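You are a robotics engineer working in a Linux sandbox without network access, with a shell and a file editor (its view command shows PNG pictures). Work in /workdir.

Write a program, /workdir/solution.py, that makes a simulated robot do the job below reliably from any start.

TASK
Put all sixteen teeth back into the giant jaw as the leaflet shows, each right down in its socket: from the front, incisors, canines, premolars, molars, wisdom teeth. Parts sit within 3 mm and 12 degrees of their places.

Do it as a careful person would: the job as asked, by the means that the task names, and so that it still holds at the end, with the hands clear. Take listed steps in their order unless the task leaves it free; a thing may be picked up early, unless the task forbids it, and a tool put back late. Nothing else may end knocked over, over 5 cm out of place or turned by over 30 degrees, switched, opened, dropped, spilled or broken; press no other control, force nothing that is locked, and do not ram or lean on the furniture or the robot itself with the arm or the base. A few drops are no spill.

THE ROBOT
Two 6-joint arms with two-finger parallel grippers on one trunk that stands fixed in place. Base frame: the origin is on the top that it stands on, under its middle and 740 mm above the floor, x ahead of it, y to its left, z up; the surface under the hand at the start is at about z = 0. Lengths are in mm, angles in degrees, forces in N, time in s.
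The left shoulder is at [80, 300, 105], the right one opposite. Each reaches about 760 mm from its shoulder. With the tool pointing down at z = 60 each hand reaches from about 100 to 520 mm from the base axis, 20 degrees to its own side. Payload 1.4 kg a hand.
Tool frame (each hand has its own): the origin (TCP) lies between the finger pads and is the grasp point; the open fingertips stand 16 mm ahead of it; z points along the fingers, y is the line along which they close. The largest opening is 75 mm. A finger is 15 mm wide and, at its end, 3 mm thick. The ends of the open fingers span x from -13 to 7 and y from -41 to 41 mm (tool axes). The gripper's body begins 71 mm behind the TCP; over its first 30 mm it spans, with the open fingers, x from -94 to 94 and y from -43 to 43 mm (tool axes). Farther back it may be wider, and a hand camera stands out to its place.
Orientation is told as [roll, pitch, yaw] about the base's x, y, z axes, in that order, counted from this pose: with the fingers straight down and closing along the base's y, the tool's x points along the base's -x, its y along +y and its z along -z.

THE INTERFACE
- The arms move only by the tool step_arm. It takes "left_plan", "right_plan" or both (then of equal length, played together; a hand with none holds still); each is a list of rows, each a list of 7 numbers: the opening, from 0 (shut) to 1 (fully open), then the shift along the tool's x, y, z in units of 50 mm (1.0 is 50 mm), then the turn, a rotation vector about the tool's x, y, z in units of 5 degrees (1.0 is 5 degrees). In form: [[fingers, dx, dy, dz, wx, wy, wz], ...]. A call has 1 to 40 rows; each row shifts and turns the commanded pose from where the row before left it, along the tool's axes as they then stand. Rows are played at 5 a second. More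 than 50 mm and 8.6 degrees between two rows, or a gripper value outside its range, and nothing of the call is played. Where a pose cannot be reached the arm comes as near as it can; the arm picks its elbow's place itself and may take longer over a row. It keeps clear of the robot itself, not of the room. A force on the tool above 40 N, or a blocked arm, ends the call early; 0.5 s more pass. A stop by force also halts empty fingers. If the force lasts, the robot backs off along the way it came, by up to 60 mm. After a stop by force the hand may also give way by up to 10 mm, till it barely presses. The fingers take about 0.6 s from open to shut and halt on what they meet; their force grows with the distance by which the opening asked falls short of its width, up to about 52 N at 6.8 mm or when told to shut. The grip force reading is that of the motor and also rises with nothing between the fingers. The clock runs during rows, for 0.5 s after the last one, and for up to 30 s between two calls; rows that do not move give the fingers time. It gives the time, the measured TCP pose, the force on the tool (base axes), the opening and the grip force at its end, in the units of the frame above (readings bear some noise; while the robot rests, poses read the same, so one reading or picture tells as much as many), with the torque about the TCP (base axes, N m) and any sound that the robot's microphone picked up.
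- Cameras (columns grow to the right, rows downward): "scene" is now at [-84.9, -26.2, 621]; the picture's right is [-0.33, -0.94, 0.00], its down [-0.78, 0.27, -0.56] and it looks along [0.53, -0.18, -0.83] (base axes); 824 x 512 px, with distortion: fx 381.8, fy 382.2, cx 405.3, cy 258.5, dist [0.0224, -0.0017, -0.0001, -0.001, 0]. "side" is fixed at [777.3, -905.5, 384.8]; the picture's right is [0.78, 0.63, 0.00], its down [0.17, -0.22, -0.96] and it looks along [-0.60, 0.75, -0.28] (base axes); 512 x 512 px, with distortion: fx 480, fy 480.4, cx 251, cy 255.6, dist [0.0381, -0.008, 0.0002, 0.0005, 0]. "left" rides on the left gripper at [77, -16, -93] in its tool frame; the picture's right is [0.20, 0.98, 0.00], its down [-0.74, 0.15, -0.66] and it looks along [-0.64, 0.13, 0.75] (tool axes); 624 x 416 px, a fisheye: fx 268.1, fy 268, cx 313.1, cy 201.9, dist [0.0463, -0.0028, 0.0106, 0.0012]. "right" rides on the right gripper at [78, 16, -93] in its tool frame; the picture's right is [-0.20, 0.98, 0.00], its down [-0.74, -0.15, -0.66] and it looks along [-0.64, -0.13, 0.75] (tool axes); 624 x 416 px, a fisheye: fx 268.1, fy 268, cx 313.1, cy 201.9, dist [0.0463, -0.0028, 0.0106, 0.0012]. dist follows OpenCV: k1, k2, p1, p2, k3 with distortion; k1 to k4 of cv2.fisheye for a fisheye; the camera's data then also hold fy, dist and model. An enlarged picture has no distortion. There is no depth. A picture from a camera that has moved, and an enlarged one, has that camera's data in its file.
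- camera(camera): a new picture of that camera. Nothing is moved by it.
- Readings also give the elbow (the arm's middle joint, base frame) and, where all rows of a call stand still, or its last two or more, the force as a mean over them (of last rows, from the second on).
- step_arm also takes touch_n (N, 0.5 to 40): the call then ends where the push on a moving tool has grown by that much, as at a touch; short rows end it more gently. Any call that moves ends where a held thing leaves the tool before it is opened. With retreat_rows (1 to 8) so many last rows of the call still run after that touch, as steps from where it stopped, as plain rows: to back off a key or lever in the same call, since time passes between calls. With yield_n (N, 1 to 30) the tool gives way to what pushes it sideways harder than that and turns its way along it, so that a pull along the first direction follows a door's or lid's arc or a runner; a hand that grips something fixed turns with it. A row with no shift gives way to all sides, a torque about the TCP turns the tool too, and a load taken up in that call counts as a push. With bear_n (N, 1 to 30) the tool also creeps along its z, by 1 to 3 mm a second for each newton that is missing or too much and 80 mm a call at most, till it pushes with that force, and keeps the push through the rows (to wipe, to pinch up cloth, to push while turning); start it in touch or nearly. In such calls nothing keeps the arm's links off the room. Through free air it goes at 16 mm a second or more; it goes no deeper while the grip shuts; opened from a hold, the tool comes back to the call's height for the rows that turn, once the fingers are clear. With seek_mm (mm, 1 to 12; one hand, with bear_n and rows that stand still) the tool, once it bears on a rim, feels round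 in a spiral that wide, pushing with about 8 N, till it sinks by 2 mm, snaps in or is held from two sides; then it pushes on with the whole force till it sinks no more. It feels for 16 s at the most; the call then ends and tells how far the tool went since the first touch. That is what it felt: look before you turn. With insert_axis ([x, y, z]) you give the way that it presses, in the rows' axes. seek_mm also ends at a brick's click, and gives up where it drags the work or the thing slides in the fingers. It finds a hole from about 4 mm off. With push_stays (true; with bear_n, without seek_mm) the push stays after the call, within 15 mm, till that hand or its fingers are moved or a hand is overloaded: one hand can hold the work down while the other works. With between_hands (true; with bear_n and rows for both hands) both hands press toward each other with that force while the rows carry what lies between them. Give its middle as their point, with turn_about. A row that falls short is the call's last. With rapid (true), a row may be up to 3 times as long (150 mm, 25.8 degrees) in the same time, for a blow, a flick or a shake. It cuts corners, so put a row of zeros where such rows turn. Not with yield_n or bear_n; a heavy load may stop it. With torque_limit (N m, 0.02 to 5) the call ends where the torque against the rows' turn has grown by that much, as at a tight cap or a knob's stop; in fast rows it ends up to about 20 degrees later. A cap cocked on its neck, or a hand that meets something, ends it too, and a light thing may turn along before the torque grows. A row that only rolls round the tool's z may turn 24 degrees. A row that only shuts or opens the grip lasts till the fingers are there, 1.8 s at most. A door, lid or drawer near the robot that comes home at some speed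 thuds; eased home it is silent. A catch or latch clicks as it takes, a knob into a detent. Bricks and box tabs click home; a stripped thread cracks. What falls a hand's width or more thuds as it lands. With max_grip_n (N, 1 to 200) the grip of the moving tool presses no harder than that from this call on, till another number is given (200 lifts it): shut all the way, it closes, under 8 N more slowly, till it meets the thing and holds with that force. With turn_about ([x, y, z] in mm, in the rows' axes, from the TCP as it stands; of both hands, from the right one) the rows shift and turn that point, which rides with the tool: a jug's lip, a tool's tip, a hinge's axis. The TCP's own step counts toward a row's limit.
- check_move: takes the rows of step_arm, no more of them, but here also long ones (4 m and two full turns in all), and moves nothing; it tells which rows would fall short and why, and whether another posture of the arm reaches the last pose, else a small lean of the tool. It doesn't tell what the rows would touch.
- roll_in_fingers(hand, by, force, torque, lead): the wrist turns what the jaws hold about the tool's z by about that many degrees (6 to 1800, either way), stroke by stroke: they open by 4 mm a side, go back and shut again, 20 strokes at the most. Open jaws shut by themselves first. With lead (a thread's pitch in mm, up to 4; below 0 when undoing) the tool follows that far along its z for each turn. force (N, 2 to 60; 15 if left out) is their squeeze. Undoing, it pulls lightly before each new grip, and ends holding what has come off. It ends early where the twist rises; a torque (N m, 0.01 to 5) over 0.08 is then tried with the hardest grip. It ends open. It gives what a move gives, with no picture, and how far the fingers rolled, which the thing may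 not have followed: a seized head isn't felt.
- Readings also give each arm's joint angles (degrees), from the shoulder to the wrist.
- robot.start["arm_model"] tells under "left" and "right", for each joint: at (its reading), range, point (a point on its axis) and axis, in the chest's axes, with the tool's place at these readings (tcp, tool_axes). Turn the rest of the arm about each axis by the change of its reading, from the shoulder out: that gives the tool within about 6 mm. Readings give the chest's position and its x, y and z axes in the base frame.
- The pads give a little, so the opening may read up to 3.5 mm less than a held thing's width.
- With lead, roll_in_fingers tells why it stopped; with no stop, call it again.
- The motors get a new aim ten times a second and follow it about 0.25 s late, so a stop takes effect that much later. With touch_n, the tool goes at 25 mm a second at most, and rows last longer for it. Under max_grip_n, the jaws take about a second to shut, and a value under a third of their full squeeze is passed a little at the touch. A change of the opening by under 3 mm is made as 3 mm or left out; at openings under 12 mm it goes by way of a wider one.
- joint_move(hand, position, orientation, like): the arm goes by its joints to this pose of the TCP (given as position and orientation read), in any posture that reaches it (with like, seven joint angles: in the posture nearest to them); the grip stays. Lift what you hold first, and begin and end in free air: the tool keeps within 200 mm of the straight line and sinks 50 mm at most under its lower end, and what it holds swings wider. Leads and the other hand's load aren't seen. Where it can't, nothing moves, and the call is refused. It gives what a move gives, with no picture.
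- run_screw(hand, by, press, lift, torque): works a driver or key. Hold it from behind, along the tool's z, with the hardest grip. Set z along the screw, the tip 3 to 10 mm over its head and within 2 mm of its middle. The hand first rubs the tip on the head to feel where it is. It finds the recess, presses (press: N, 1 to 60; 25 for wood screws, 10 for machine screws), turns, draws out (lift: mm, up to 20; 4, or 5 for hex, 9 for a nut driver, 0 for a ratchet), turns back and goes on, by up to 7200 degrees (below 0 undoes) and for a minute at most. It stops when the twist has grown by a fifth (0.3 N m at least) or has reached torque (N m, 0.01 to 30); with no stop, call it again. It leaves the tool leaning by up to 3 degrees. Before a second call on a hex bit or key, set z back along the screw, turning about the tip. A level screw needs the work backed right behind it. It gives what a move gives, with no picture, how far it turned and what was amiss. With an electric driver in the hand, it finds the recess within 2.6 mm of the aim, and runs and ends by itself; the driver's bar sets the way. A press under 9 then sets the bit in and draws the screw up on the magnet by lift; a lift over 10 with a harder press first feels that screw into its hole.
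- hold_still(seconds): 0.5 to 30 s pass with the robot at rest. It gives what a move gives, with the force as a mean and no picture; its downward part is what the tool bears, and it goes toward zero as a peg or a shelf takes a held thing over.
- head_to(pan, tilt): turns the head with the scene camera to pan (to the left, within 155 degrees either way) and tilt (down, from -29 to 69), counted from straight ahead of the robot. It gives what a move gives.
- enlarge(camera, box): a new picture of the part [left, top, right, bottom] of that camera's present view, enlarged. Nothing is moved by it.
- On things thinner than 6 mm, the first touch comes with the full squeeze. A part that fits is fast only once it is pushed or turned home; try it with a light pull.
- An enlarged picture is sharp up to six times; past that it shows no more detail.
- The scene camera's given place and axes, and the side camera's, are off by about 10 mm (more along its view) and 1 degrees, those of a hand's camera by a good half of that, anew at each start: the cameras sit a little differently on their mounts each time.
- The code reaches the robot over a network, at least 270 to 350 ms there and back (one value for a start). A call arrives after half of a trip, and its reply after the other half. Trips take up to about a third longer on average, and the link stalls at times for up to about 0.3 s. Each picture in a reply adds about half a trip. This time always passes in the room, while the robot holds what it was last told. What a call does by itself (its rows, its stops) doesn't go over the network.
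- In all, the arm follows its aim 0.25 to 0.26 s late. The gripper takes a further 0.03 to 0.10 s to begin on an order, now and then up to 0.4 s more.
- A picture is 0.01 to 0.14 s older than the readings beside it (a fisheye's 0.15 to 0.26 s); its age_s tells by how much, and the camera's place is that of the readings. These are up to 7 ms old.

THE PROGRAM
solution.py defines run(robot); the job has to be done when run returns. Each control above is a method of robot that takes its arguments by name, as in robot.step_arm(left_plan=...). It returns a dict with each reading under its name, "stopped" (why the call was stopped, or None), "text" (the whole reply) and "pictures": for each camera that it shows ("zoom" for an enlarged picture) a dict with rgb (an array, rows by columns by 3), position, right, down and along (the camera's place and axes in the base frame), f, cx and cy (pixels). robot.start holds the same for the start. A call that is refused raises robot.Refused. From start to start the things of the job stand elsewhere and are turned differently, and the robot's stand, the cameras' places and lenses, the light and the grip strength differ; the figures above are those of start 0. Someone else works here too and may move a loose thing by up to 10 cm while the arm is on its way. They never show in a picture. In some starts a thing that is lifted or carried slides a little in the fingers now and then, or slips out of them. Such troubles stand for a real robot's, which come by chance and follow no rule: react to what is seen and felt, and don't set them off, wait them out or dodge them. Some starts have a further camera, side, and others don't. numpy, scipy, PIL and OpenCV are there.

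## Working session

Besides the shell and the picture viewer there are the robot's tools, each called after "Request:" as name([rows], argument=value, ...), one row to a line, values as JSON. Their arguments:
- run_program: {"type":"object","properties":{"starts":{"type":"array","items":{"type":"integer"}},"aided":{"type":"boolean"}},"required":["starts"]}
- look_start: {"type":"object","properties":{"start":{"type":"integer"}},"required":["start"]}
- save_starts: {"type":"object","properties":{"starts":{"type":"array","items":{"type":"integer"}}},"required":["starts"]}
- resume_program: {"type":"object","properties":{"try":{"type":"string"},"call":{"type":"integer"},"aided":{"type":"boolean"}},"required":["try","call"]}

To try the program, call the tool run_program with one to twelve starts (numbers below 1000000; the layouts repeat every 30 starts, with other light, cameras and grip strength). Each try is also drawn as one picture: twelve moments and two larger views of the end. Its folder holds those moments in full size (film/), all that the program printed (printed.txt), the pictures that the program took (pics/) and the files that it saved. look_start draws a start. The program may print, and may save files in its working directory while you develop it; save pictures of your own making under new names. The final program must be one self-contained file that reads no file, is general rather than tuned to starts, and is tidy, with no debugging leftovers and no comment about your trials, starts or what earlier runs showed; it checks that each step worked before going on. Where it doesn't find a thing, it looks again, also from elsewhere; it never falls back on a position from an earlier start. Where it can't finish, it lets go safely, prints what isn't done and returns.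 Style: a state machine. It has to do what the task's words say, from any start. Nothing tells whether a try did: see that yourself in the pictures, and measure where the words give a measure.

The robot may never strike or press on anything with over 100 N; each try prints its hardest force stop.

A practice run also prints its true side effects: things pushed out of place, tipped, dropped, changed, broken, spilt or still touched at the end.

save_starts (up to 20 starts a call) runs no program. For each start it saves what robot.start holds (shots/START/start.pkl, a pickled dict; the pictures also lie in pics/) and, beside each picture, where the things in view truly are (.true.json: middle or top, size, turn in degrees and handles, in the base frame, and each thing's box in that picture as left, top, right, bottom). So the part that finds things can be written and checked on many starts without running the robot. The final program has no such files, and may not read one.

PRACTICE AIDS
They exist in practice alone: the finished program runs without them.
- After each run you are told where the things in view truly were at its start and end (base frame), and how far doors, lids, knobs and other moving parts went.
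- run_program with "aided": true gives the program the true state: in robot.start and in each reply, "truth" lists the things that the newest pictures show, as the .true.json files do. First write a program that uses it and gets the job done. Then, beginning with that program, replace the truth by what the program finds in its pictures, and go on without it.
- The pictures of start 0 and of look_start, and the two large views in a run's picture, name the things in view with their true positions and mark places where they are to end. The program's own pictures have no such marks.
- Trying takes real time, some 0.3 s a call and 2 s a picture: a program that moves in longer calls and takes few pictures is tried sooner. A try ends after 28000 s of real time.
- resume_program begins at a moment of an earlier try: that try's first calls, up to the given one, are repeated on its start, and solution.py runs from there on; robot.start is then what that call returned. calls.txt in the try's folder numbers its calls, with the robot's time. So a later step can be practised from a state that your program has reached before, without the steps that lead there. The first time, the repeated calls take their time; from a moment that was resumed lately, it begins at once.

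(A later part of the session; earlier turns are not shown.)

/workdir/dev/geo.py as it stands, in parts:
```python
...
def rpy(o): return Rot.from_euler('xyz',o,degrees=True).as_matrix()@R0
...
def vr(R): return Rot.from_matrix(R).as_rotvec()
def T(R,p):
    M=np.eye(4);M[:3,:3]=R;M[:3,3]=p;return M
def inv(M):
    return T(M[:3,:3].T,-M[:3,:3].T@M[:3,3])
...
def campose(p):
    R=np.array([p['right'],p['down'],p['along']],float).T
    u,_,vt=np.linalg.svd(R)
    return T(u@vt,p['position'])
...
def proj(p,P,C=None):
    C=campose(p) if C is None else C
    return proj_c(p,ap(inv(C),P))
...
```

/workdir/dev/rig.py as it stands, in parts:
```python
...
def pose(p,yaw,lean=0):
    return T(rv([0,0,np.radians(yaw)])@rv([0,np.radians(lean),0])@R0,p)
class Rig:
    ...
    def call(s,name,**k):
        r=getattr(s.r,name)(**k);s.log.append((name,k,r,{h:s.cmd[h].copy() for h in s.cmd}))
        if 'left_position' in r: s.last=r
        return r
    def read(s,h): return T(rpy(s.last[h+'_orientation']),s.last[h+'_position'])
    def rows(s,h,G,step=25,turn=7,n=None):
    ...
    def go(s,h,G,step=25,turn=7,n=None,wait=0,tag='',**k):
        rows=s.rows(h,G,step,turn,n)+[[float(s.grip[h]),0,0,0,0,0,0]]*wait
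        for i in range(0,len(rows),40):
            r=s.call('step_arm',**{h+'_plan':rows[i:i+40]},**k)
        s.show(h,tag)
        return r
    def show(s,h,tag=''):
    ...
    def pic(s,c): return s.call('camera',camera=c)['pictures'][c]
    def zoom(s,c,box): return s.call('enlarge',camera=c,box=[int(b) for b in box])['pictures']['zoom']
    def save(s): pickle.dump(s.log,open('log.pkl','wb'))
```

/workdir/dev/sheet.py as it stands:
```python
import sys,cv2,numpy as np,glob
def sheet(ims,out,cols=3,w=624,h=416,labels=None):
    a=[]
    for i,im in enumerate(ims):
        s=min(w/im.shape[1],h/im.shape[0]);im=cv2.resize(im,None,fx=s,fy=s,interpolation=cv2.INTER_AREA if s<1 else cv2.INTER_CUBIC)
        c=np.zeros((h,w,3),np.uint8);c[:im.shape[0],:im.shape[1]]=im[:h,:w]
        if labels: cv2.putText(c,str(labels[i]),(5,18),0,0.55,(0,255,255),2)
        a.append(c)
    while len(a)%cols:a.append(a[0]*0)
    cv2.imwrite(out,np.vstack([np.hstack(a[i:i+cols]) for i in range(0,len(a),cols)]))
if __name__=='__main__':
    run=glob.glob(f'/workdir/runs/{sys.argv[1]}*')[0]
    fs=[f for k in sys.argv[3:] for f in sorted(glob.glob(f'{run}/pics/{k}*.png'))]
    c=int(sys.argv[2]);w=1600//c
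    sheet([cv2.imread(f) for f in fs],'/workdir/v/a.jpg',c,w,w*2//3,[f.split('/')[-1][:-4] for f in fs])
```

View /workdir/v/a.jpg

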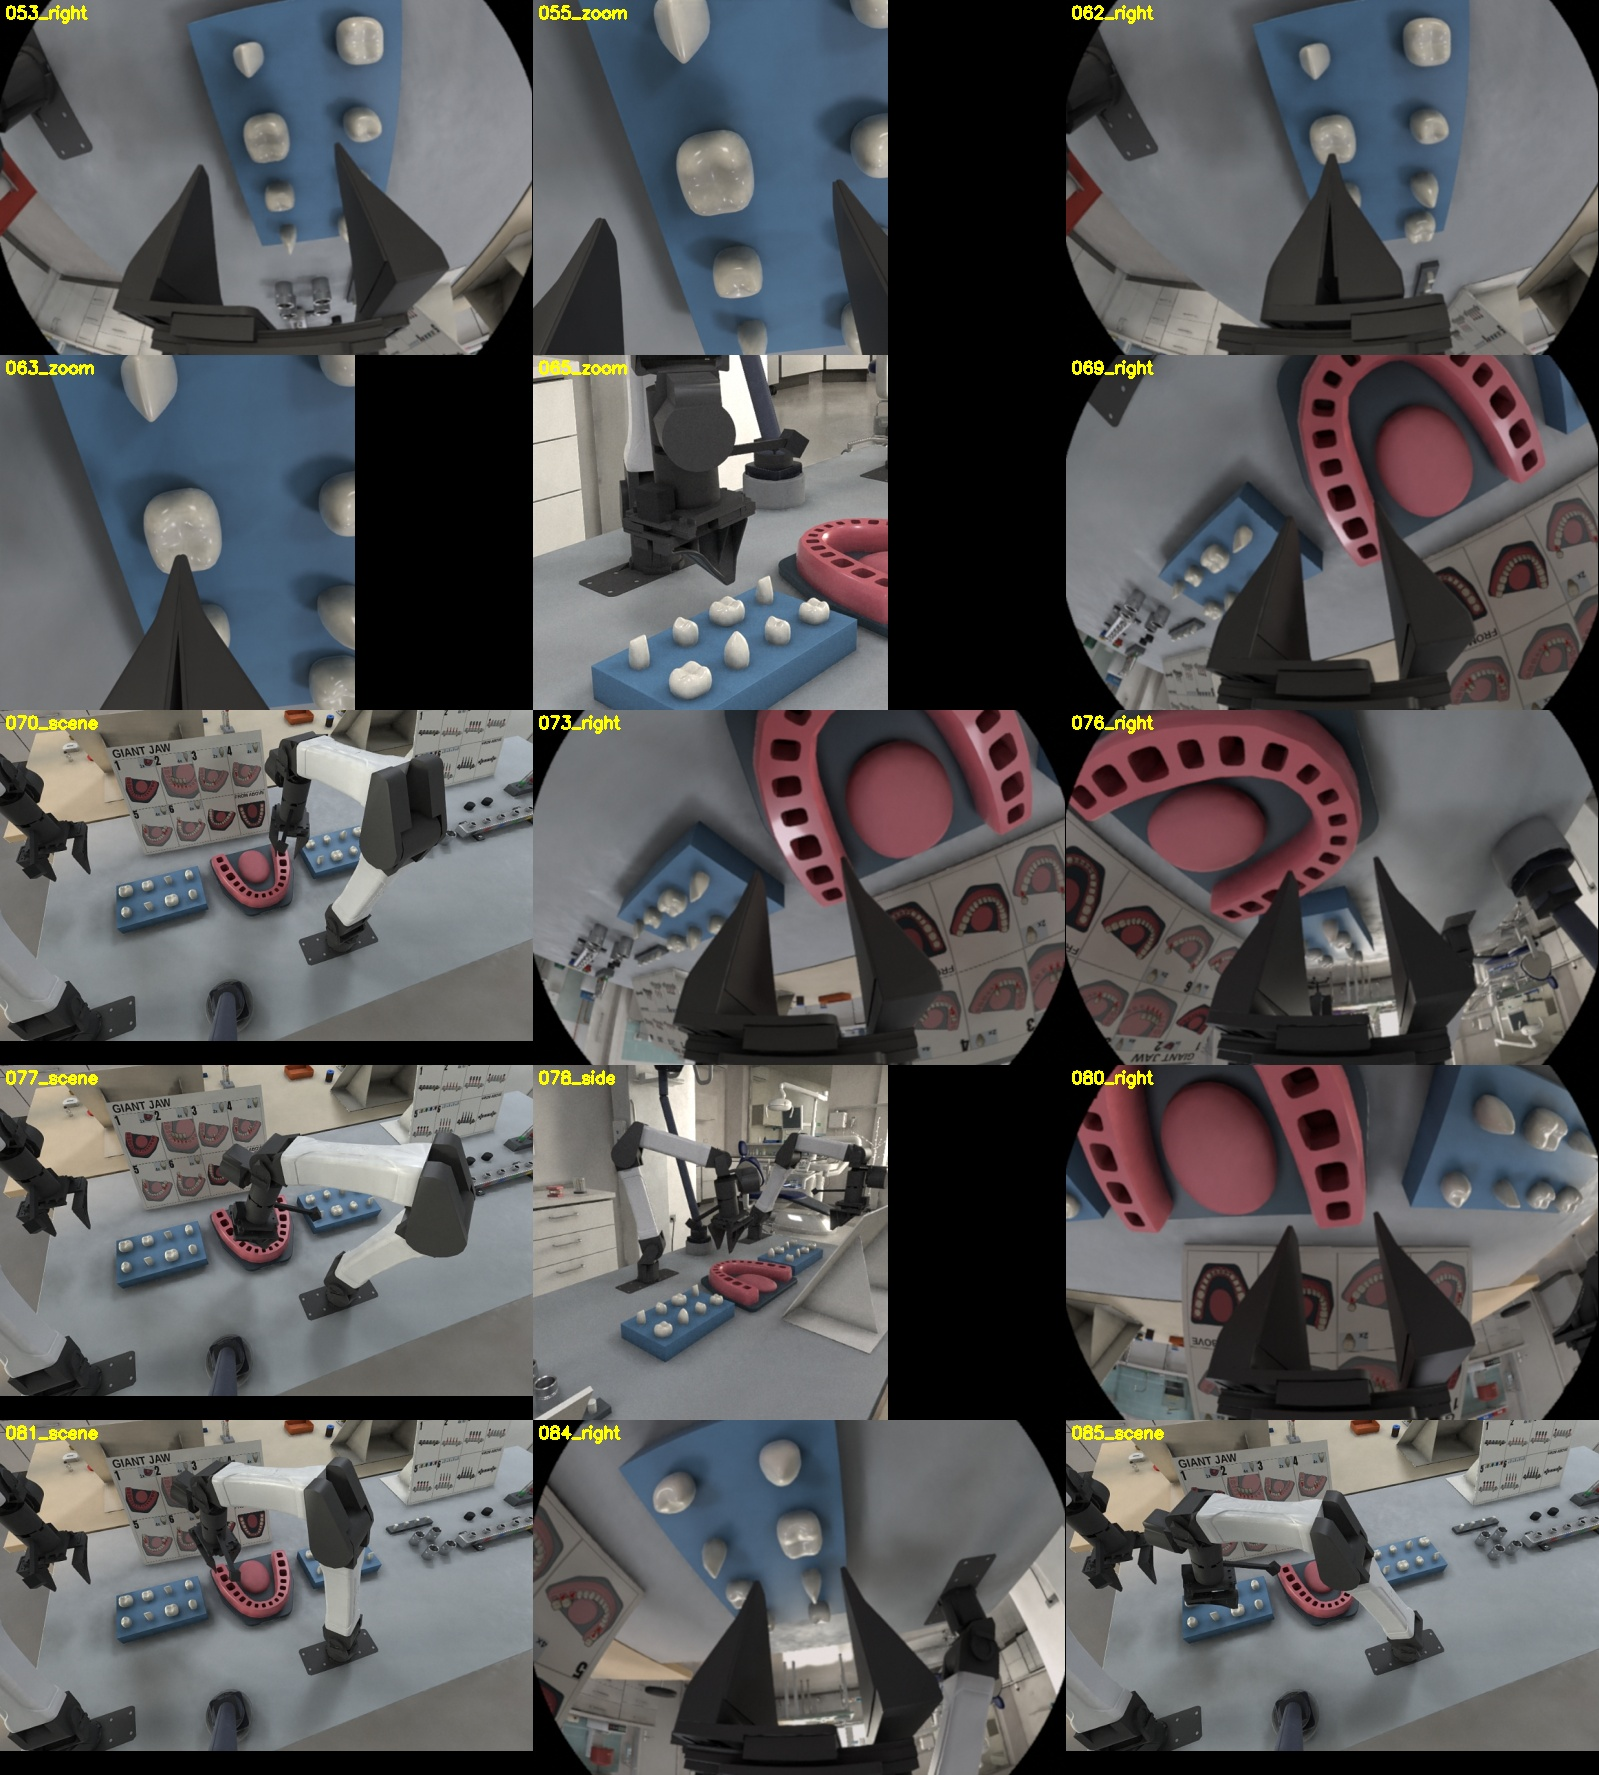

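```bash
cd /workdir; cat > solution.py <<'EOF'
import sys; sys.path.insert(0,'/workdir/dev')
from rig import *
def box(p,P,r):
    u=proj(p,P);return [u[0]-r,u[1]-r,u[0]+r,u[1]+r]
def truth(g,P):
    t=min(g.last['truth'],key=lambda t:np.linalg.norm(np.array(t['centre'])-P));print('   truth',t)
def run(robot):
    g=Rig(robot);h='right';S=robot.start['pictures']
    try:
        g.grip[h]=0
        g.go(h,pose([300,-432,125],-90))
        g.go(h,pose([320,-432,62],-90),wait=2)
        g.go(h,pose([320,-432,40],-90),step=2,touch_n=3,tag='touch');print(g.last['text'])
        g.pic(h);g.zoom('side',box(S['side'],[320,-432,40],43))
        g.cmd[h]=g.read(h)
        g.go(h,g.cmd[h],tag='zero')
        g.go(h,pose([320,-432,100],-90),wait=2)
        for x,y,z in [(287,-404,54),(287,-348,56),(287,-460,54),(353,-348,53),(353,-460,56)]:
            g.grip[h]=0.62
            g.go(h,pose([x,y,90],-90),wait=1)
            g.go(h,pose([x,y,z],-90),step=8,wait=2,tag='down');g.pic(h);g.zoom(h,[240,110,380,250])
            g.grip[h]=0
            g.go(h,g.cmd[h],wait=6,max_grip_n=20,tag='shut');g.pic(h);g.zoom(h,[240,110,380,250]);truth(g,[x,y,30])
            g.zoom('side',box(S['side'],[x,y,45],43))
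            g.go(h,pose([x,y,z+45],-90),step=5,wait=2,tag='lift');g.pic(h);g.zoom(h,[240,110,380,250]);truth(g,[x,y,75])
            for yaw in (-40,-85,-130):
                g.go(h,pose([287,-450,135],yaw),wait=2)
                g.zoom('side',box(S['side'],[287,-450,118],43));truth(g,[287,-450,118])
            g.go(h,pose([x,y,z+45],-90),wait=2)
            g.go(h,pose([x,y,z],-90),step=3,touch_n=6,tag='back');g.pic(h);truth(g,[x,y,30])
            g.grip[h]=0.62
            g.go(h,g.cmd[h],wait=3);g.pic(h);truth(g,[x,y,30])
            g.go(h,pose([x,y,100],-90),step=10)
    finally: g.save()
EOF
```

```text
(no output)
```

Request:
run_program(starts=[0], aided=true)

```text
start 0: the program ran to its end; ended at 185 s after 122 calls; force stops 0; side effects: none; picture: runs/006_start0/film.png
truly, at the start (base frame, mm): premolar tooth middle [287.0, 196.0, 32.0], turned -90.0 degrees; incisor tooth middle [287.0, 140.0, 34.0], turned -90.0 degrees; molar tooth middle [287.0, 84.0, 31.0], turned -90.0 degrees; canine tooth middle [287.0, 28.0, 37.0], turned -90.0 degrees; molar tooth middle [353.0, 196.0, 31.0], turned -90.0 degrees; wisdom tooth middle [353.0, 140.0, 30.0], turned -90.0 degrees; incisor tooth middle [353.0, 84.0, 34.0], turned -90.0 degrees; premolar tooth middle [353.0, 28.0, 32.0], turned -90.0 degrees; incisor tooth middle [287.0, -348.0, 34.0], turned -90.0 degrees; molar tooth middle [287.0, -404.0, 31.0], turned -90.0 degrees; premolar tooth middle [287.0, -460.0, 32.0], turned -90.0 degrees; incisor tooth middle [287.0, -516.0, 34.0], turned -90.0 degrees; wisdom tooth middle [353.0, -348.0, 30.0], turned -90.0 degrees; premolar tooth middle [353.0, -404.0, 32.0], turned -90.0 degrees; canine tooth middle [353.0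, -460.0, 37.0], turned -90.0 degrees; molar tooth middle [353.0, -516.0, 31.0], turned -90.0 degrees
truly, at the end (base frame, mm): premolar tooth middle [287.0, 196.0, 32.0], turned -90.0 degrees; incisor tooth middle [287.0, 140.0, 34.0], turned -90.0 degrees; molar tooth middle [287.0, 84.0, 31.0], turned -90.0 degrees; canine tooth middle [287.0, 28.0, 37.0], turned -90.0 degrees; molar tooth middle [353.0, 196.0, 31.0], turned -90.0 degrees; wisdom tooth middle [353.0, 140.0, 30.0], turned -90.0 degrees; incisor tooth middle [353.0, 84.0, 34.0], turned -90.0 degrees; premolar tooth middle [353.0, 28.0, 32.0], turned -90.0 degrees; incisor tooth middle [288.0, -348.0, 34.0], turned -90.0 degrees; molar tooth middle [287.0, -403.0, 31.0], turned -90.0 degrees; premolar tooth middle [287.0, -460.0, 32.0], turned -93.0 degrees; incisor tooth middle [287.0, -516.0, 34.0], turned -90.0 degrees; wisdom tooth middle [354.0, -348.0, 30.0], turned -89.0 degrees; premolar tooth middle [353.0, -404.0, 32.0], turned -90.0 degrees; canine tooth middle [354.0, -460.0, 37.0], turned -89.0 degrees; molar tooth middle [353.0, -516.0, 31.0], turned -90.0 degrees
t_top_z': [7.0, 53.0]}
99  t 149.9 pos [ 353.4 -349.   109.7] err [ 0.4 -1.   9.7] [ 0.2  0.1 -0.3] F [1.0, 0.5, -1.3] w 46.1 0.0 
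100  t 152.0 pos [ 351.9 -460.4  102.7] err [-1.1 -0.4 12.7] [-0.3 -0.5 -0.3] F [-0.1, 1.5, -0.7] w 46.1 0.0 
101 down t 154.2 pos [ 352.2 -459.7   71.6] err [-0.8  0.3 15.6] [-0.1 -0.2 -0.2] F [0.7, -0.5, 0.1] w 46.1 0.2 
104 shut t 158.4 pos [ 352.2 -459.7   79.3] err [-0.8  0.3 23.3] [-0.4 -1.2  0. ] F [-1.5, 0.6, 1.3] w 0.0 40.7 stopped in row 3 (right hand): the held thing left the tool; the commanded pose is now the measured one
   truth {'name': 'canine tooth', 'centre': [354.0, -460.0, 37.0], 'size': [20.0, 22.0, 59.0], 'yaw': -89.0, 'tilt': 0, 'foot_top_z': [7.0, 66.0]}
108 lift t 162.9 pos [ 352.8 -459.   121.5] err [-0.2  1.  20.5] [-0.1 -1.1  0.1] F [0.2, 0.7, 0.2] w 0.0 40.3 
   truth {'name': 'canine tooth', 'centre': [354.0, -460.0, 37.0], 'size': [20.0, 22.0, 59.0], 'yaw': -89.0, 'tilt': 0, 'foot_top_z': [7.0, 66.0]}
111  t 166.8 pos [ 288.  -451.8  155.5] err [ 1.  -1.8 20.5] [-0.6  -1.33 -0.3 ] F [0.9, -0.4, 0.6] w 0.0 40.2 
   truth {'name': 'premolar tooth', 'centre': [287.0, -460.0, 32.0], 'size': [21.0, 24.0, 50.0], 'yaw': -93.0, 'tilt': 0, 'foot_top_z': [7.0, 57.0]}
113  t 170.0 pos [ 284.8 -448.6  156.1] err [-2.2  1.4 21.1] [-0.21 -1.02  0.4 ] F [0.4, 0.3, 0.6] w 0.0 40.0 
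   truth {'name': 'premolar tooth', 'centre': [287.0, -460.0, 32.0], 'size': [21.0, 24.0, 50.0], 'yaw': -93.0, 'tilt': 0, 'foot_top_z': [7.0, 57.0]}
115  t 173.1 pos [ 285.3 -449.6  155.8] err [-1.7  0.4 20.8] [-0.26 -1.09  0.2 ] F [0.3, -1.0, 0.9] w 0.0 40.3 
   truth {'name': 'premolar tooth', 'centre': [287.0, -460.0, 32.0], 'size': [21.0, 24.0, 50.0], 'yaw': -93.0, 'tilt': 0, 'foot_top_z': [7.0, 57.0]}
117  t 176.0 pos [ 349.4 -459.3  124.5] err [-3.6  0.7 23.5] [-0.3 -1.1 -0.2] F [-1.4, 1.0, -1.5] w 0.0 39.8 
118 back t 179.9 pos [ 352.4 -460.2   81.7] err [-0.6 -0.2 25.7] [-0.5  -1.3   0.01] F [-0.7, -0.2, 0.5] w 0.0 39.9 
   truth {'name': 'canine tooth', 'centre': [354.0, -460.0, 37.0], 'size': [20.0, 22.0, 59.0], 'yaw': -89.0, 'tilt': 0, 'foot_top_z': [7.0, 66.0]}
120  t 182.2 pos [ 351.2 -459.4   79.3] err [-1.8  0.6 23.3] [-0.3 -1.1  0. ] F [-0.6, -1.2, -0.2] w 46.3 0.1 
   truth {'name': 'canine tooth', 'centre': [354.0, -460.0, 37.0], 'size': [20.0, 22.0, 59.0], 'yaw': -89.0, 'tilt': 0, 'foot_top_z': [7.0, 66.0]}
122  t 184.5 pos [ 351.3 -458.8  120.4] err [-1.7  1.2 20.4] [-0.2 -0.9  0. ] F [-2.7, 1.3, -2.3] w 46.3 0.1
```

```bash
cd /workdir; grep -v "^left_\|^chest\|^head\|^right_" runs/006_start0/printed.txt | cut -c1-260 | sed "s/'size': [^]]*], //; s/'name': //" | head -70;  ls runs/006_start0/pics/*.png | xargs -n1 basename | sed 's/.png//' | tr '\n' ' '
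```

```text
1  t 3.3 pos [ 299.7 -433.4  124.3] err [-0.3 -1.4 -0.7] [-0.   0.2  0.1] F [-0.6, -0.6, 0.4] w 0.0 39.8 
2  t 5.2 pos [ 319.  -432.3   64.5] err [-1.  -0.3  2.5] [-0.1 -0.   0.1] F [1.1, 0.2, 0.5] w 0.0 40.3 
3 touch t 8.1 pos [ 320.1 -432.3   48.3] err [ 0.1 -0.3  8.3] [-0.   0.1  0.1] F [-0.8, -0.3, 0.5] w 0.0 39.8 stopped in row 10 (right hand): the force on the tool changed by as much as was asked; the commanded pose now lies on the row's line, as far along as 
time_s: 8.1
right joints allow a turn about the tool's z of: [60.0, -180.0]
stopped in row 10 (right hand): the force on the tool changed by as much as was asked; the commanded pose now lies on the row's line, as far along as the tool got
6 zero t 10.1 pos [ 320.1 -432.4   48.2] err [ 0.  -0.1 -0.1] [0. 0. 0.] F [0.5, -0.3, -0.3] w 0.0 40.3 
7  t 11.9 pos [ 320.  -431.2   95.6] err [ 0.   0.8 -4.4] [0.1 0.3 0.1] F [-0.6, 0.1, 0.1] w 0.0 40.1 
8  t 13.4 pos [ 285.6 -404.3   88.1] err [-1.4 -0.3 -1.9] [0.1 0.3 0.2] F [0.0, 0.0, -0.6] w 46.1 0.0 
9 down t 15.6 pos [ 285.8 -404.1   55.3] err [-1.2 -0.1  1.3] [-0.2 -0.3  0.2] F [-0.7, 0.1, 0.7] w 46.1 0.2 
12 shut t 19.7 pos [ 285.6 -403.8   53.6] err [-1.4  0.2 -0.4] [ 0.   0.1 -0.3] F [0.1, -0.1, 0.1] w 29.0 20.7 
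   truth {'molar tooth', 'centre': [288.0, -404.0, 31.0], 'yaw': -90.0, 'tilt': 0, 'foot_top_z': [7.0, 55.0]}
16 lift t 24.2 pos [ 286.3 -403.6   95.1] err [-0.7  0.4 -3.9] [ 0.   0.1 -0.3] F [0.2, -0.8, -0.1] w 29.0 20.7 
   truth {'molar tooth', 'centre': [289.0, -404.0, 73.0], 'yaw': -90.0, 'tilt': 0, 'foot_top_z': [49.0, 97.0]}
19  t 28.0 pos [ 287.  -448.9  133.3] err [ 0.   1.1 -1.7] [-0.27 -0.16 -0.3 ] F [-0.4, 1.0, -1.1] w 29.0 20.4 
   truth {'molar tooth', 'centre': [293.0, -448.0, 110.0], 'yaw': -40.0, 'tilt': 3, 'foot_top_z': [85.0, 135.0]}
21  t 31.1 pos [ 286.7 -450.1  133.3] err [-0.3 -0.1 -1.7] [0.09 0.11 0.1 ] F [0.9, 0.1, 0.1] w 29.0 19.7 
   truth {'molar tooth', 'centre': [290.0, -449.0, 111.0], 'yaw': -84.0, 'tilt': 1, 'foot_top_z': [86.0, 135.0]}
23  t 34.3 pos [ 286.9 -449.4  132.9] err [-0.1  0.6 -2.1] [0.13 0.15 0.1 ] F [0.7, 0.5, 0.6] w 29.0 20.9 
   truth {'molar tooth', 'centre': [287.0, -447.0, 110.0], 'yaw': -129.0, 'tilt': 2, 'foot_top_z': [86.0, 135.0]}
25  t 37.2 pos [ 286.8 -403.8  100.9] err [-0.2  0.2  1.9] [-0.  -0.1 -0.4] F [0.4, -0.9, -0.2] w 29.0 20.6 
26 back t 41.0 pos [ 285.8 -403.3   55.5] err [-1.2  0.7  1.5] [ 0.   0.1 -0.1] F [0.5, 0.2, 0.0] w 29.0 21.1 
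   truth {'molar tooth', 'centre': [288.0, -403.0, 33.0], 'yaw': -90.0, 'tilt': 0, 'foot_top_z': [9.0, 57.0]}
28  t 43.4 pos [ 285.7 -402.8   54.1] err [-1.3  1.2  0.1] [ 0.1  0.3 -0.1] F [-0.9, 0.1, 0.3] w 47.0 0.1 
   truth {'molar tooth', 'centre': [287.0, -403.0, 31.0], 'yaw': -90.0, 'tilt': 0, 'foot_top_z': [7.0, 55.0]}
30  t 45.8 pos [ 286.8 -403.1   95.9] err [-0.2  0.9 -4.1] [0.1 0.2 0. ] F [-1.2, 1.0, -1.3] w 47.0 0.1 
31  t 47.4 pos [ 286.8 -348.1   88.7] err [-0.2 -0.1 -1.3] [0.1 0.2 0. ] F [1.4, -0.8, 0.1] w 47.0 0.0 
32 down t 49.6 pos [ 287.1 -347.8   57.4] err [0.1 0.2 1.4] [-0.  -0.2 -0.1] F [1.0, 0.7, 0.1] w 47.0 0.0 
35 shut t 54.7 pos [ 287.2 -347.5   56.2] err [0.2 0.5 0.2] [-0.1 -0.2 -0.1] F [-0.9, 0.9, 0.0] w 15.7 19.5 
   truth {'incisor tooth', 'centre': [287.0, -348.0, 35.0], 'yaw': -92.0, 'tilt': 8, 'foot_top_z': [7.0, 63.0]}
39 lift t 59.2 pos [ 288.  -347.8   98.1] err [ 1.   0.2 -2.9] [-0.  -0.1 -0.1] F [-0.8, 0.0, -0.7] w 15.7 19.0 
   truth {'incisor tooth', 'centre': [288.0, -348.0, 77.0], 'yaw': -91.0, 'tilt': 8, 'foot_top_z': [49.0, 105.0]}
42  t 63.0 pos [ 288.2 -449.3  134.5] err [ 1.2  0.7 -0.5] [-0.4  -0.32 -0.3 ] F [-0.5, 1.0, -0.4] w 15.5 18.1 
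   truth {'incisor tooth', 'centre': [295.0, -449.0, 112.0], 'yaw': -40.0, 'tilt': 4, 'foot_top_z': [84.0, 140.0]}
44  t 66.2 pos [ 287.1 -449.3  132.5] err [ 0.1  0.7 -2.5] [0.09 0.11 0.1 ] F [-0.9, 0.3, 0.1] w 15.5 18.2 
   truth {'incisor tooth', 'centre': [290.0, -449.0, 111.0], 'yaw': -85.0, 'tilt': 5, 'foot_top_z': [83.0, 138.0]}
46  t 69.3 pos [ 287.3 -450.   133.4] err [ 0.3  0.  -1.6] [0.  0.  0.3] F [0.7, -0.6, 0.4] w 15.5 17.9 
   truth {'incisor tooth', 'centre': [287.0, -447.0, 112.0], 'yaw': -130.0, 'tilt': 7, 'foot_top_z': [84.0, 140.0]}
48  t 72.2 pos [ 286.5 -346.8  100.5] err [-0.5  1.2 -0.5] [ 0.2  0.1 -0.4] F [-0.2, -0.9, -0.4] w 15.5 17.8 
49 back t 76.1 pos [ 287.  -347.7   57. ] err [0.  0.3 1. ] [-0.  -0.3 -0.2] F [0.7, -0.4, 1.2] w 15.5 17.9 
   truth {'incisor tooth', 'centre': [288.0, -348.0, 36.0], 'yaw': -90.0, 'tilt': 5, 'foot_top_z': [8.0, 63.0]}
51  t 78.4 pos [ 286.9 -347.4   56.5] err [-0.1  0.6  0.5] [-0.  -0.3 -0.2] F [-0.1, 0.0, 0.6] w 46.5 0.1 
   truth {'incisor tooth', 'centre': [288.0, -348.0, 34.0], 'yaw': -90.0, 'tilt': 0, 'foot_top_z': [7.0, 61.0]}
53  t 80.8 pos [ 286.3 -346.4   96.3] err [-0.7  1.6 -3.7] [ 0.2 -0.1 -0.1] F [-0.8, 0.3, -0.5] w 46.5 0.0 
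54  t 82.8 pos [ 285.1 -457.1   89. ] err [-1.9  2.9 -1. ] [ 0.1 -0.  -0.3] F [0.2, 0.4, -0.4] w 46.5 0.1 
55 down t 85.0 pos [ 287.3 -460.    55.4] err [0.3 0.  1.4] [-0.2 -0.3 -0.3] F [0.1, -0.2, 0.0] w 46.5 0.0 
58 shut t 89.4 pos [ 285.1 -458.3   53.7] err [-1.9  1.7 -0.3] [ 0.   0.3 -0.2] F [0.0, 0.2, -0.3] w 23.0 18.5 
   truth {'premolar tooth', 'centre': [288.0, -460.0, 32.0], 'yaw': -92.0, 'tilt': 1, 'foot_top_z': [7.0, 57.0]}
62 lift t 93.9 pos [ 286.7 -460.4   94.6] err [-0.3 -0.4 -4.4] [-0.2  0.1 -0.2] F [-0.2, 0.0, -0.2] w 23.0 18.3 
   truth {'premolar tooth', 'centre': [290.0, -462.0, 73.0], 'yaw': -92.0, 'tilt': 1, 'foot_top_z': [47.0, 98.0]}
65  t 97.8 pos [ 287.6 -450.1  132.9] err [ 0.6 -0.1 -2.1] [-0.32 -0.38 -0.4 ] F [-0.4, 0.1, -0.3] w 23.0 18.2 
   truth {'premolar tooth', 'centre': [295.0, -451.0, 110.0], 'yaw': -43.0, 'tilt': 2, 'foot_top_z': [84.0, 136.0]}
67  t 100.9 pos [ 287.1 -449.5  132.2] err [ 0.1  0.5 -2.8] [0.09 0.11 0.2 ] F [-0.4, -0.4, -0.7] w 23.0 17.6 
   truth {'premolar tooth', 'centre': [290.0, -451.0, 111.0], 'yaw': -87.0, 'tilt': 1, 'foot_top_z': [85.0, 136.0]}
69  t 104.1 pos [ 288.6 -450.3  132.9] err [ 1.6 -0.3 -2.1] [0.  0.  0.3] F [0.6, -1.0, 0.6] w 23.0 18.0 
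   truth {'premolar tooth', 'centre': [287.0, -449.0, 111.0], 'yaw': -132.0, 'tilt': 2, 'foot_top_z': [86.0, 137.0]}
71  t 107.0 pos [ 285.5 -459.2   98.3] err [-1.5  0.8 -0.7] [-0.1  0.  -0.6] F [-0.2, 0.2, -0.2] w 23.0 18.1 
72 back t 110.8 pos [ 284.5 -457.8   64.5] err [-2.5  2.2 10.5] [ 0.4  0.5 -0.4] F [-1.3, 0.7, 0.7] w 23.0 18.1 stopped in row 15 (right hand): the force on the tool changed by as much as was asked; the commanded pose now lies on the row's line, as far along a
   truth {'premolar tooth', 'centre': [287.0, -460.0, 43.0], 'yaw': -93.0, 'tilt': 1, 'foot_top_z': [18.0, 68.0]}
74  t 113.1 pos [ 286.7 -459.4   64.3] err [-0.3  0.6 10.3] [ 0.   0.  -0.2] F [1.0, 0.6, 0.6] w 47.0 0.0 
   truth {'premolar tooth', 'centre': [287.0, -460.0, 32.0], 'yaw': -93.0, 'tilt': 0, 'foot_top_z': [7.0, 57.0]}
76  t 115.5 pos [ 285.8 -460.2  107.4] err [-1.2 -0.2  7.4] [ 0.1 -0.  -0.4] F [-1.9, 1.6, -1.7] w 47.0 0.0 
77  t 117.7 pos [ 351.3 -347.5   99.7] err [-1.7  0.5  9.7] [ 0.3  0.1 -0.1] F [-0.7, -0.5, 0.7] w 47.0 0.1 
78 down t 119.9 pos [ 353.6 -348.3   66.2] err [ 0.6 -0.3 13.2] [ 0.1 -0.3 -0.1] F [-0.3, -0.3, 1.2] w 47.0 0.1 
81 shut t 123.7 pos [ 353.4 -348.1   66.9] err [ 0.4 -0.1 13.9] [ 0.1 -0.4 -0.2] F [-1.3, 0.3, 1.2] w 0.0 40.3 stopped in row 2 (right hand): the held thing left the tool; the commanded pose is now the measured one
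   truth {'wisdom tooth', 'centre': [354.0, -348.0, 30.0], 'yaw': -89.0, 'tilt': 0, 'foot_top_z': [7.0, 53.0]}
85 lift t 128.2 pos [ 353.  -348.5  109. ] err [ 0.  -0.5 11. ] [ 0.1 -0.1 -0.2] F [0.3, 0.2, -0.2] w 0.0 39.7 
   truth {'wisdom tooth', 'centre': [354.0, -348.0, 30.0], 'yaw': -89.0, 'tilt': 0, 'foot_top_z': [7.0, 53.0]}
88  t 132.0 pos [ 286.7 -449.9  148.9] err [-0.3  0.1 13.9] [-0.18 -0.37  0.  ] F [-2.8, 1.0, -1.9] w 0.0 39.8 
   truth {'premolar tooth', 'centre': [287.0, -460.0, 32.0], 'yaw': -93.0, 'tilt': 0, 'foot_top_z': [7.0, 57.0]}
000_left 000_right 000_scene 000_side 005_right 006_zoom 012_right 013_zoom 016_right 017_zoom 018_zoom 020_right 021_zoom 024_zoom 027_zoom 029_zoom 033_right 036_right 041_right 042_zoom 045_right 046_zoom 047_zoom 049_right 050_zoom 053_zoom 056_zoom 058_zoom 062_right 065_right 070_right 071_zoom 073_right 074_zoom 076_zoom 078_right 079_zoom 082_zoom 084_zoom 087_zoom 091_right 093_right 098_right 099_zoom 101_right 103_zoom 104_zoom 106_right 107_zoom 110_zoom 112_zoom 114_zoom 118_right 120_right 125_right 126_zoom 129_right 130_zoom 131_zoom 133_right 134_zoom 137_zoom 139_zoom 141_zoom 145_right 147_right 
```

```bash
cd /workdir; python3 - <<'EOF'
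import sys; sys.path.insert(0,'dev')
from sheet import *
ks='018 024 027 029 047 053 056 058 076 082 084 087 021 050 079 006'.split()
fs=[glob.glob(f'runs/006_start0/pics/{k}*.png')[0] for k in ks]
sheet([cv2.imread(f) for f in fs],'v/a.jpg',4,400,400,ks)
EOF
```

```text
(no output)
```

View /workdir/v/a.jpg

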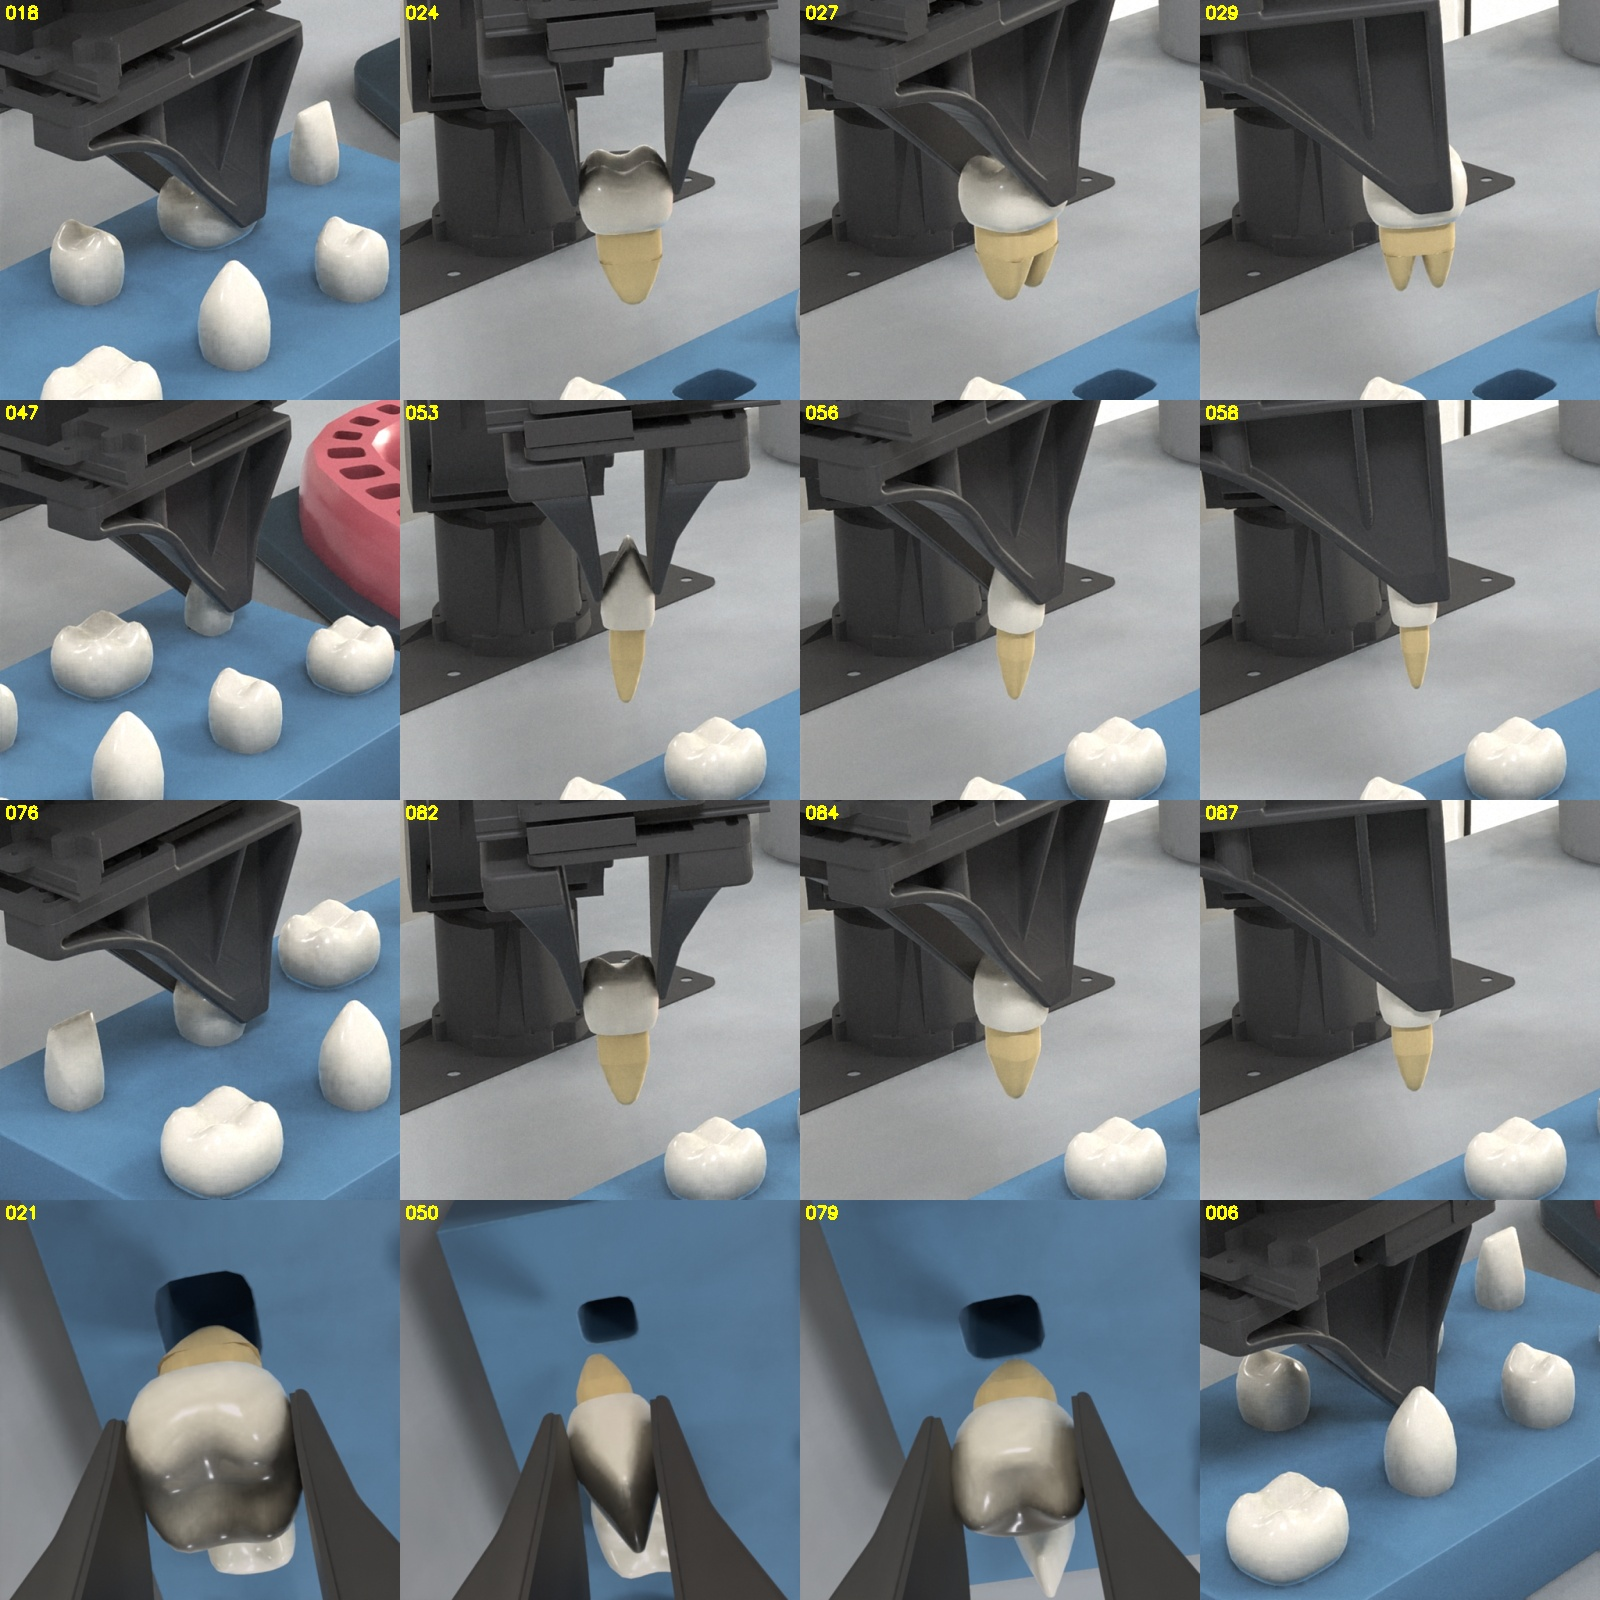

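```bash
cd /workdir; cat runs/005_start0/pics/053_right.json; echo; cat runs/005_start0/pics/055_zoom.json; echo; cat runs/006_start0/pics/021_zoom.json; echo;  cat runs/006_start0/pics/020_right.json; echo; cd dev; python3 - <<'EOF'
from rig import *
L=pickle.load(open('../runs/006_start0/log.pkl','rb'))
for i in (13,14,26,72,81): print(i,L[i][0],L[i][2]['text'][-420:] if i>20 else (L[i][2]['text'],L[i][2].keys()))
for s in range(0,30,4):
    d=pickle.load(open(f'../shots/{s}/start.pkl','rb'))
    for h in ('left','right'):
        X=inv(T(rpy(d[h+'_orientation']),d[h+'_position']))@campose(d['pictures'][h]);p=d['pictures'][h]
        print(s,h,X[:3,3],np.degrees(vr(X[:3,:3])),p['f'],p['cx'],p['cy'],p['rgb'].shape,d['pictures']['scene']['rgb'].shape,d['pictures']['scene']['f'],d['pictures']['scene']['position'])
EOF
```

```text
{"position": [302.6, -327.3, 181.7], "right": [0.9794, -0.2019, 0.003], "down": [-0.1538, -0.7362, 0.659], "along": [-0.1309, -0.646, -0.7521], "f": 268.1, "cx": 313.1, "cy": 201.9, "fy": 268.0, "dist": [0.0463, -0.0028, 0.0106, 0.0012], "model": "fisheye", "age_s": 0.165}
{"position": [302.5, -327.3, 181.7], "right": [0.9794, -0.2019, 0.0029], "down": [-0.1537, -0.7362, 0.659], "along": [-0.1309, -0.646, -0.7522], "f": 677.2, "cx": 321.7, "cy": 406.8, "age_s": 0.175}
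{"position": [303.6, -326.8, 189.3], "right": [0.9778, -0.2098, -0.0006], "down": [-0.1579, -0.7375, 0.6566], "along": [-0.1382, -0.6419, -0.7543], "f": 1131.3, "cx": 326.2, "cy": 412.3, "age_s": 0.166}
{"position": [303.6, -326.8, 189.3], "right": [0.9778, -0.2098, -0.0007], "down": [-0.1579, -0.7376, 0.6566], "along": [-0.1383, -0.6418, -0.7543], "f": 268.1, "cx": 313.1, "cy": 201.9, "fy": 268.0, "dist": [0.0463, -0.0028, 0.0106, 0.0012], "model": "fisheye", "age_s": 0.175}
13 camera ('taken', dict_keys(['stopped', 'text', 'taken', 'truth', 'pictures']))
14 enlarge ('4.22 times; it has an f, cx and cy of its own', dict_keys(['stopped', 'text', '4.22 times; it has an f, cx and cy of its own', 'truth', 'pictures']))
26 step_arm .1, 0.0, -90.1]
right_wrist_force: [0.5, 0.2, 0.0]
right_moment: [0.02, 0.0, 0.01]
right_grip_width: 29.0
right_grasp_force: 21.1
right_joint angles: [-33.1, 1.8, 0.0, 118.9, 59.4, 90.1, 57.0]
right_elbow: [84.1, -315.0, 368.9]
right joints allow a turn about the tool's z of: [60.0, -190.0]
chest position: [-0.1, 0.1, 105.0]
chest axes: [[1.0, 0.0, 0.0], [0.0, 1.0, 0.0], [0.0, 0.0, 1.0]]
head pan, tilt: [-19.3, 55.9]
72 step_arm .0, 109.2, 62.8, 90.0, 48.4]
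right_elbow: [105.1, -340.0, 365.9]
right joints allow a turn about the tool's z of: [70.0, -180.0]
chest position: [-0.1, 0.1, 105.0]
chest axes: [[1.0, 0.0, 0.0], [0.0, 1.0, 0.0], [0.0, 0.0, 1.0]]
head pan, tilt: [-19.3, 55.9]
stopped in row 15 (right hand): the force on the tool changed by as much as was asked; the commanded pose now lies on the row's line, as far along as the tool got
81 step_arm 
right_grasp_force: 40.3
right_joint angles: [-17.5, 8.8, 0.0, 108.4, 62.4, 89.8, 72.6]
right_elbow: [118.1, -317.9, 366.0]
right joints allow a turn about the tool's z of: [40.0, -200.0]
chest position: [-0.1, 0.1, 105.0]
chest axes: [[1.0, 0.0, 0.0], [0.0, 1.0, 0.0], [0.0, 0.0, 1.0]]
head pan, tilt: [-19.3, 55.9]
stopped in row 2 (right hand): the held thing left the tool; the commanded pose is now the measured one
0 left [ 78.36 -16.45 -92.96] [-34.35 -28.    74.76] 268.1 313.1 201.9 (416, 624, 3) (512, 824, 3) 381.8 [-84.9 -26.2 621. ]
0 right [ 77.14  15.89 -93.86] [-29.51 -36.3   96.82] 268.1 313.1 201.9 (416, 624, 3) (512, 824, 3) 381.8 [-84.9 -26.2 621. ]
4 left [ 77.96 -15.49 -92.91] [-34.38 -27.97  74.77] 268.1 313.1 201.9 (416, 624, 3) (512, 824, 3) 315.5 [-88.9 -19.7 615.1]
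4 right [ 77.79  15.6  -94.21] [-29.46 -36.16  96.94] 268.1 313.1 201.9 (416, 624, 3) (512, 824, 3) 315.5 [-88.9 -19.7 615.1]
8 left [ 77.31 -15.39 -93.25] [-34.31 -27.89  74.69] 268.1 313.1 201.9 (416, 624, 3) (512, 824, 3) 419.7 [-76.7 -30.6 632.4]
8 right [ 78.02  15.89 -93.94] [-29.54 -36.14  96.88] 268.1 313.1 201.9 (416, 624, 3) (512, 824, 3) 419.7 [-76.7 -30.6 632.4]
12 left [ 77.38 -16.38 -93.12] [-34.4  -27.98  74.69] 268.1 313.1 201.9 (416, 624, 3) (512, 824, 3) 330.5 [-89.2 -33.8 619.8]
12 right [ 77.19  16.29 -93.93] [-29.54 -36.32  96.75] 268.1 313.1 201.9 (416, 624, 3) (512, 824, 3) 330.5 [-89.2 -33.8 619.8]
16 left [ 77.63 -15.35 -92.95] [-34.37 -27.97  74.69] 268.1 313.1 201.9 (416, 624, 3) (512, 824, 3) 343.9 [-88.6  -5.2 613.1]
16 right [ 77.56  15.92 -93.83] [-29.45 -36.25  96.78] 268.1 313.1 201.9 (416, 624, 3) (512, 824, 3) 343.9 [-88.6  -5.2 613.1]
20 left [ 77.77 -15.75 -92.98] [-34.41 -27.94  74.74] 268.1 313.1 201.9 (416, 624, 3) (512, 824, 3) 412.8 [-81.8 -14.5 620.9]
20 right [ 77.72  15.86 -94.11] [-29.52 -36.2   96.86] 268.1 313.1 201.9 (416, 624, 3) (512, 824, 3) 412.8 [-81.8 -14.5 620.9]
24 left [ 77.27 -16.45 -93.1 ] [-34.33 -28.1   74.72] 268.1 313.1 201.9 (416, 624, 3) (512, 824, 3) 341.9 [-81.6 -36.5 629.4]
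24 right [ 77.24  16.23 -93.8 ] [-29.56 -36.34  96.88] 268.1 313.1 201.9 (416, 624, 3) (512, 824, 3) 341.9 [-81.6 -36.5 629.4]
28 left [ 77.82 -15.76 -92.97] [-34.32 -27.98  74.56] 268.1 313.1 201.9 (416, 624, 3) (512, 824, 3) 347.4 [-85.5 -22.5 619.1]
28 right [ 77.72  15.49 -94.15] [-29.5  -36.29  96.73] 268.1 313.1 201.9 (416, 624, 3) (512, 824, 3) 347.4 [-85.5 -22.5 619.1]
```

```bash
cd /workdir; python3 - <<'EOF'
import re
s=open('dev/rig.py').read()
s=s.replace("""            r=s.call('step_arm',**{h+'_plan':rows[i:i+40]},**k)
""","""            r=s.call('step_arm',**{h+'_plan':rows[i:i+40]},**k)
            if r['stopped']: s.cmd[h]=s.read(h);break
""")
open('dev/rig.py','w').write(s)
EOF
cat > solution.py <<'EOF'
import sys; sys.path.insert(0,'/workdir/dev')
from rig import *
def box(p,P,r):
    u=proj(p,P);return [u[0]-r,u[1]-r,u[0]+r,u[1]+r]
def truth(g,P):
    t=min(g.last['truth'],key=lambda t:np.linalg.norm(np.array(t['centre'])-P));print('   truth',t)
def run(robot):
    g=Rig(robot);h='right';S=robot.start['pictures']
    try:
        for P in ([250,-160,45],[350,-160,45],[320,112,40],[320,-432,40]): g.zoom('scene',box(S['scene'],P,43))
        for P in ([287,-488,45],[287,-376,45],[353,-488,45],[353,-376,45],[250,-160,45],[340,-220,45],[340,-90,45]): g.zoom('side',box(S['side'],P,43))
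        for hh,P in (('right',[170,-480,110]),('left',[230,330,110])):
            g.go(hh,pose(P,0),wait=2)
            for o in (1,.65,.3,0):
                g.grip[hh]=o;g.go(hh,g.cmd[hh],wait=4,tag='open');g.zoom(hh,[180,110,440,370])
            g.grip[hh]=1
        g.go(h,pose([287,-404,125],-90))
        for P,yaw,lean in [([300,-430,110],-90,0),([320,-470,110],-90,-20),([360,-430,110],0,-15),([350,-400,110],45,-15),([330,-370,110],85,-20),([330,-470,110],-45,-20),
              ([300,-230,120],-15,0),([360,-240,120],-10,-10),([260,-215,120],-40,0),([250,-200,120],-70,0),([300,-160,130],0,0),([370,-160,120],0,-10),([250,-130,120],70,-10),([230,-150,120],100,0),([300,-110,120],60,-15),([310,-85,120],15,-10),([370,-70,120],10,-15),
              ([290,30,110],90,-10),([320,100,110],90,-20),([340,60,110],45,-20)]:
            g.go(h,pose(P,yaw,lean),wait=3);g.pic(h);g.zoom(h,[180,10,440,270])
        g.go(h,pose([300,-200,125],0));g.go(h,pose([300,-400,125],-90))
        for x,y,z in [(353,-348,52),(353,-460,52),(287,-348,52)]:
            g.grip[h]=0.62
            g.go(h,pose([x,y,100],-90),wait=1)
            g.go(h,pose([x,y,z],-90),step=8,wait=2,tag='down')
            g.grip[h]=0
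            g.go(h,g.cmd[h],wait=6,max_grip_n=20,tag='shut');truth(g,[x,y,30])
            g.go(h,pose([x,y,z+45],-90),step=5,wait=2,tag='lift');g.pic(h);g.zoom(h,[240,110,380,250]);truth(g,[x,y,75])
            g.go(h,pose([x,y,125],-90))
            for yaw in (-40,-85,-130):
                g.go(h,pose([287,-450,135],yaw),wait=2)
                g.zoom('side',box(S['side'],[287,-450,118],43));truth(g,[287,-450,118])
            g.go(h,pose([x,y,125],-90));g.go(h,pose([x,y,z+45],-90),wait=2)
            g.go(h,pose([x,y,z+1],-90),step=3,touch_n=6,tag='back');truth(g,[x,y,30])
            g.grip[h]=0.62
            g.go(h,g.cmd[h],wait=3);truth(g,[x,y,30])
            g.go(h,pose([x,y,100],-90),step=10)
    finally: g.save()
EOF
```

```text
(no output)
```

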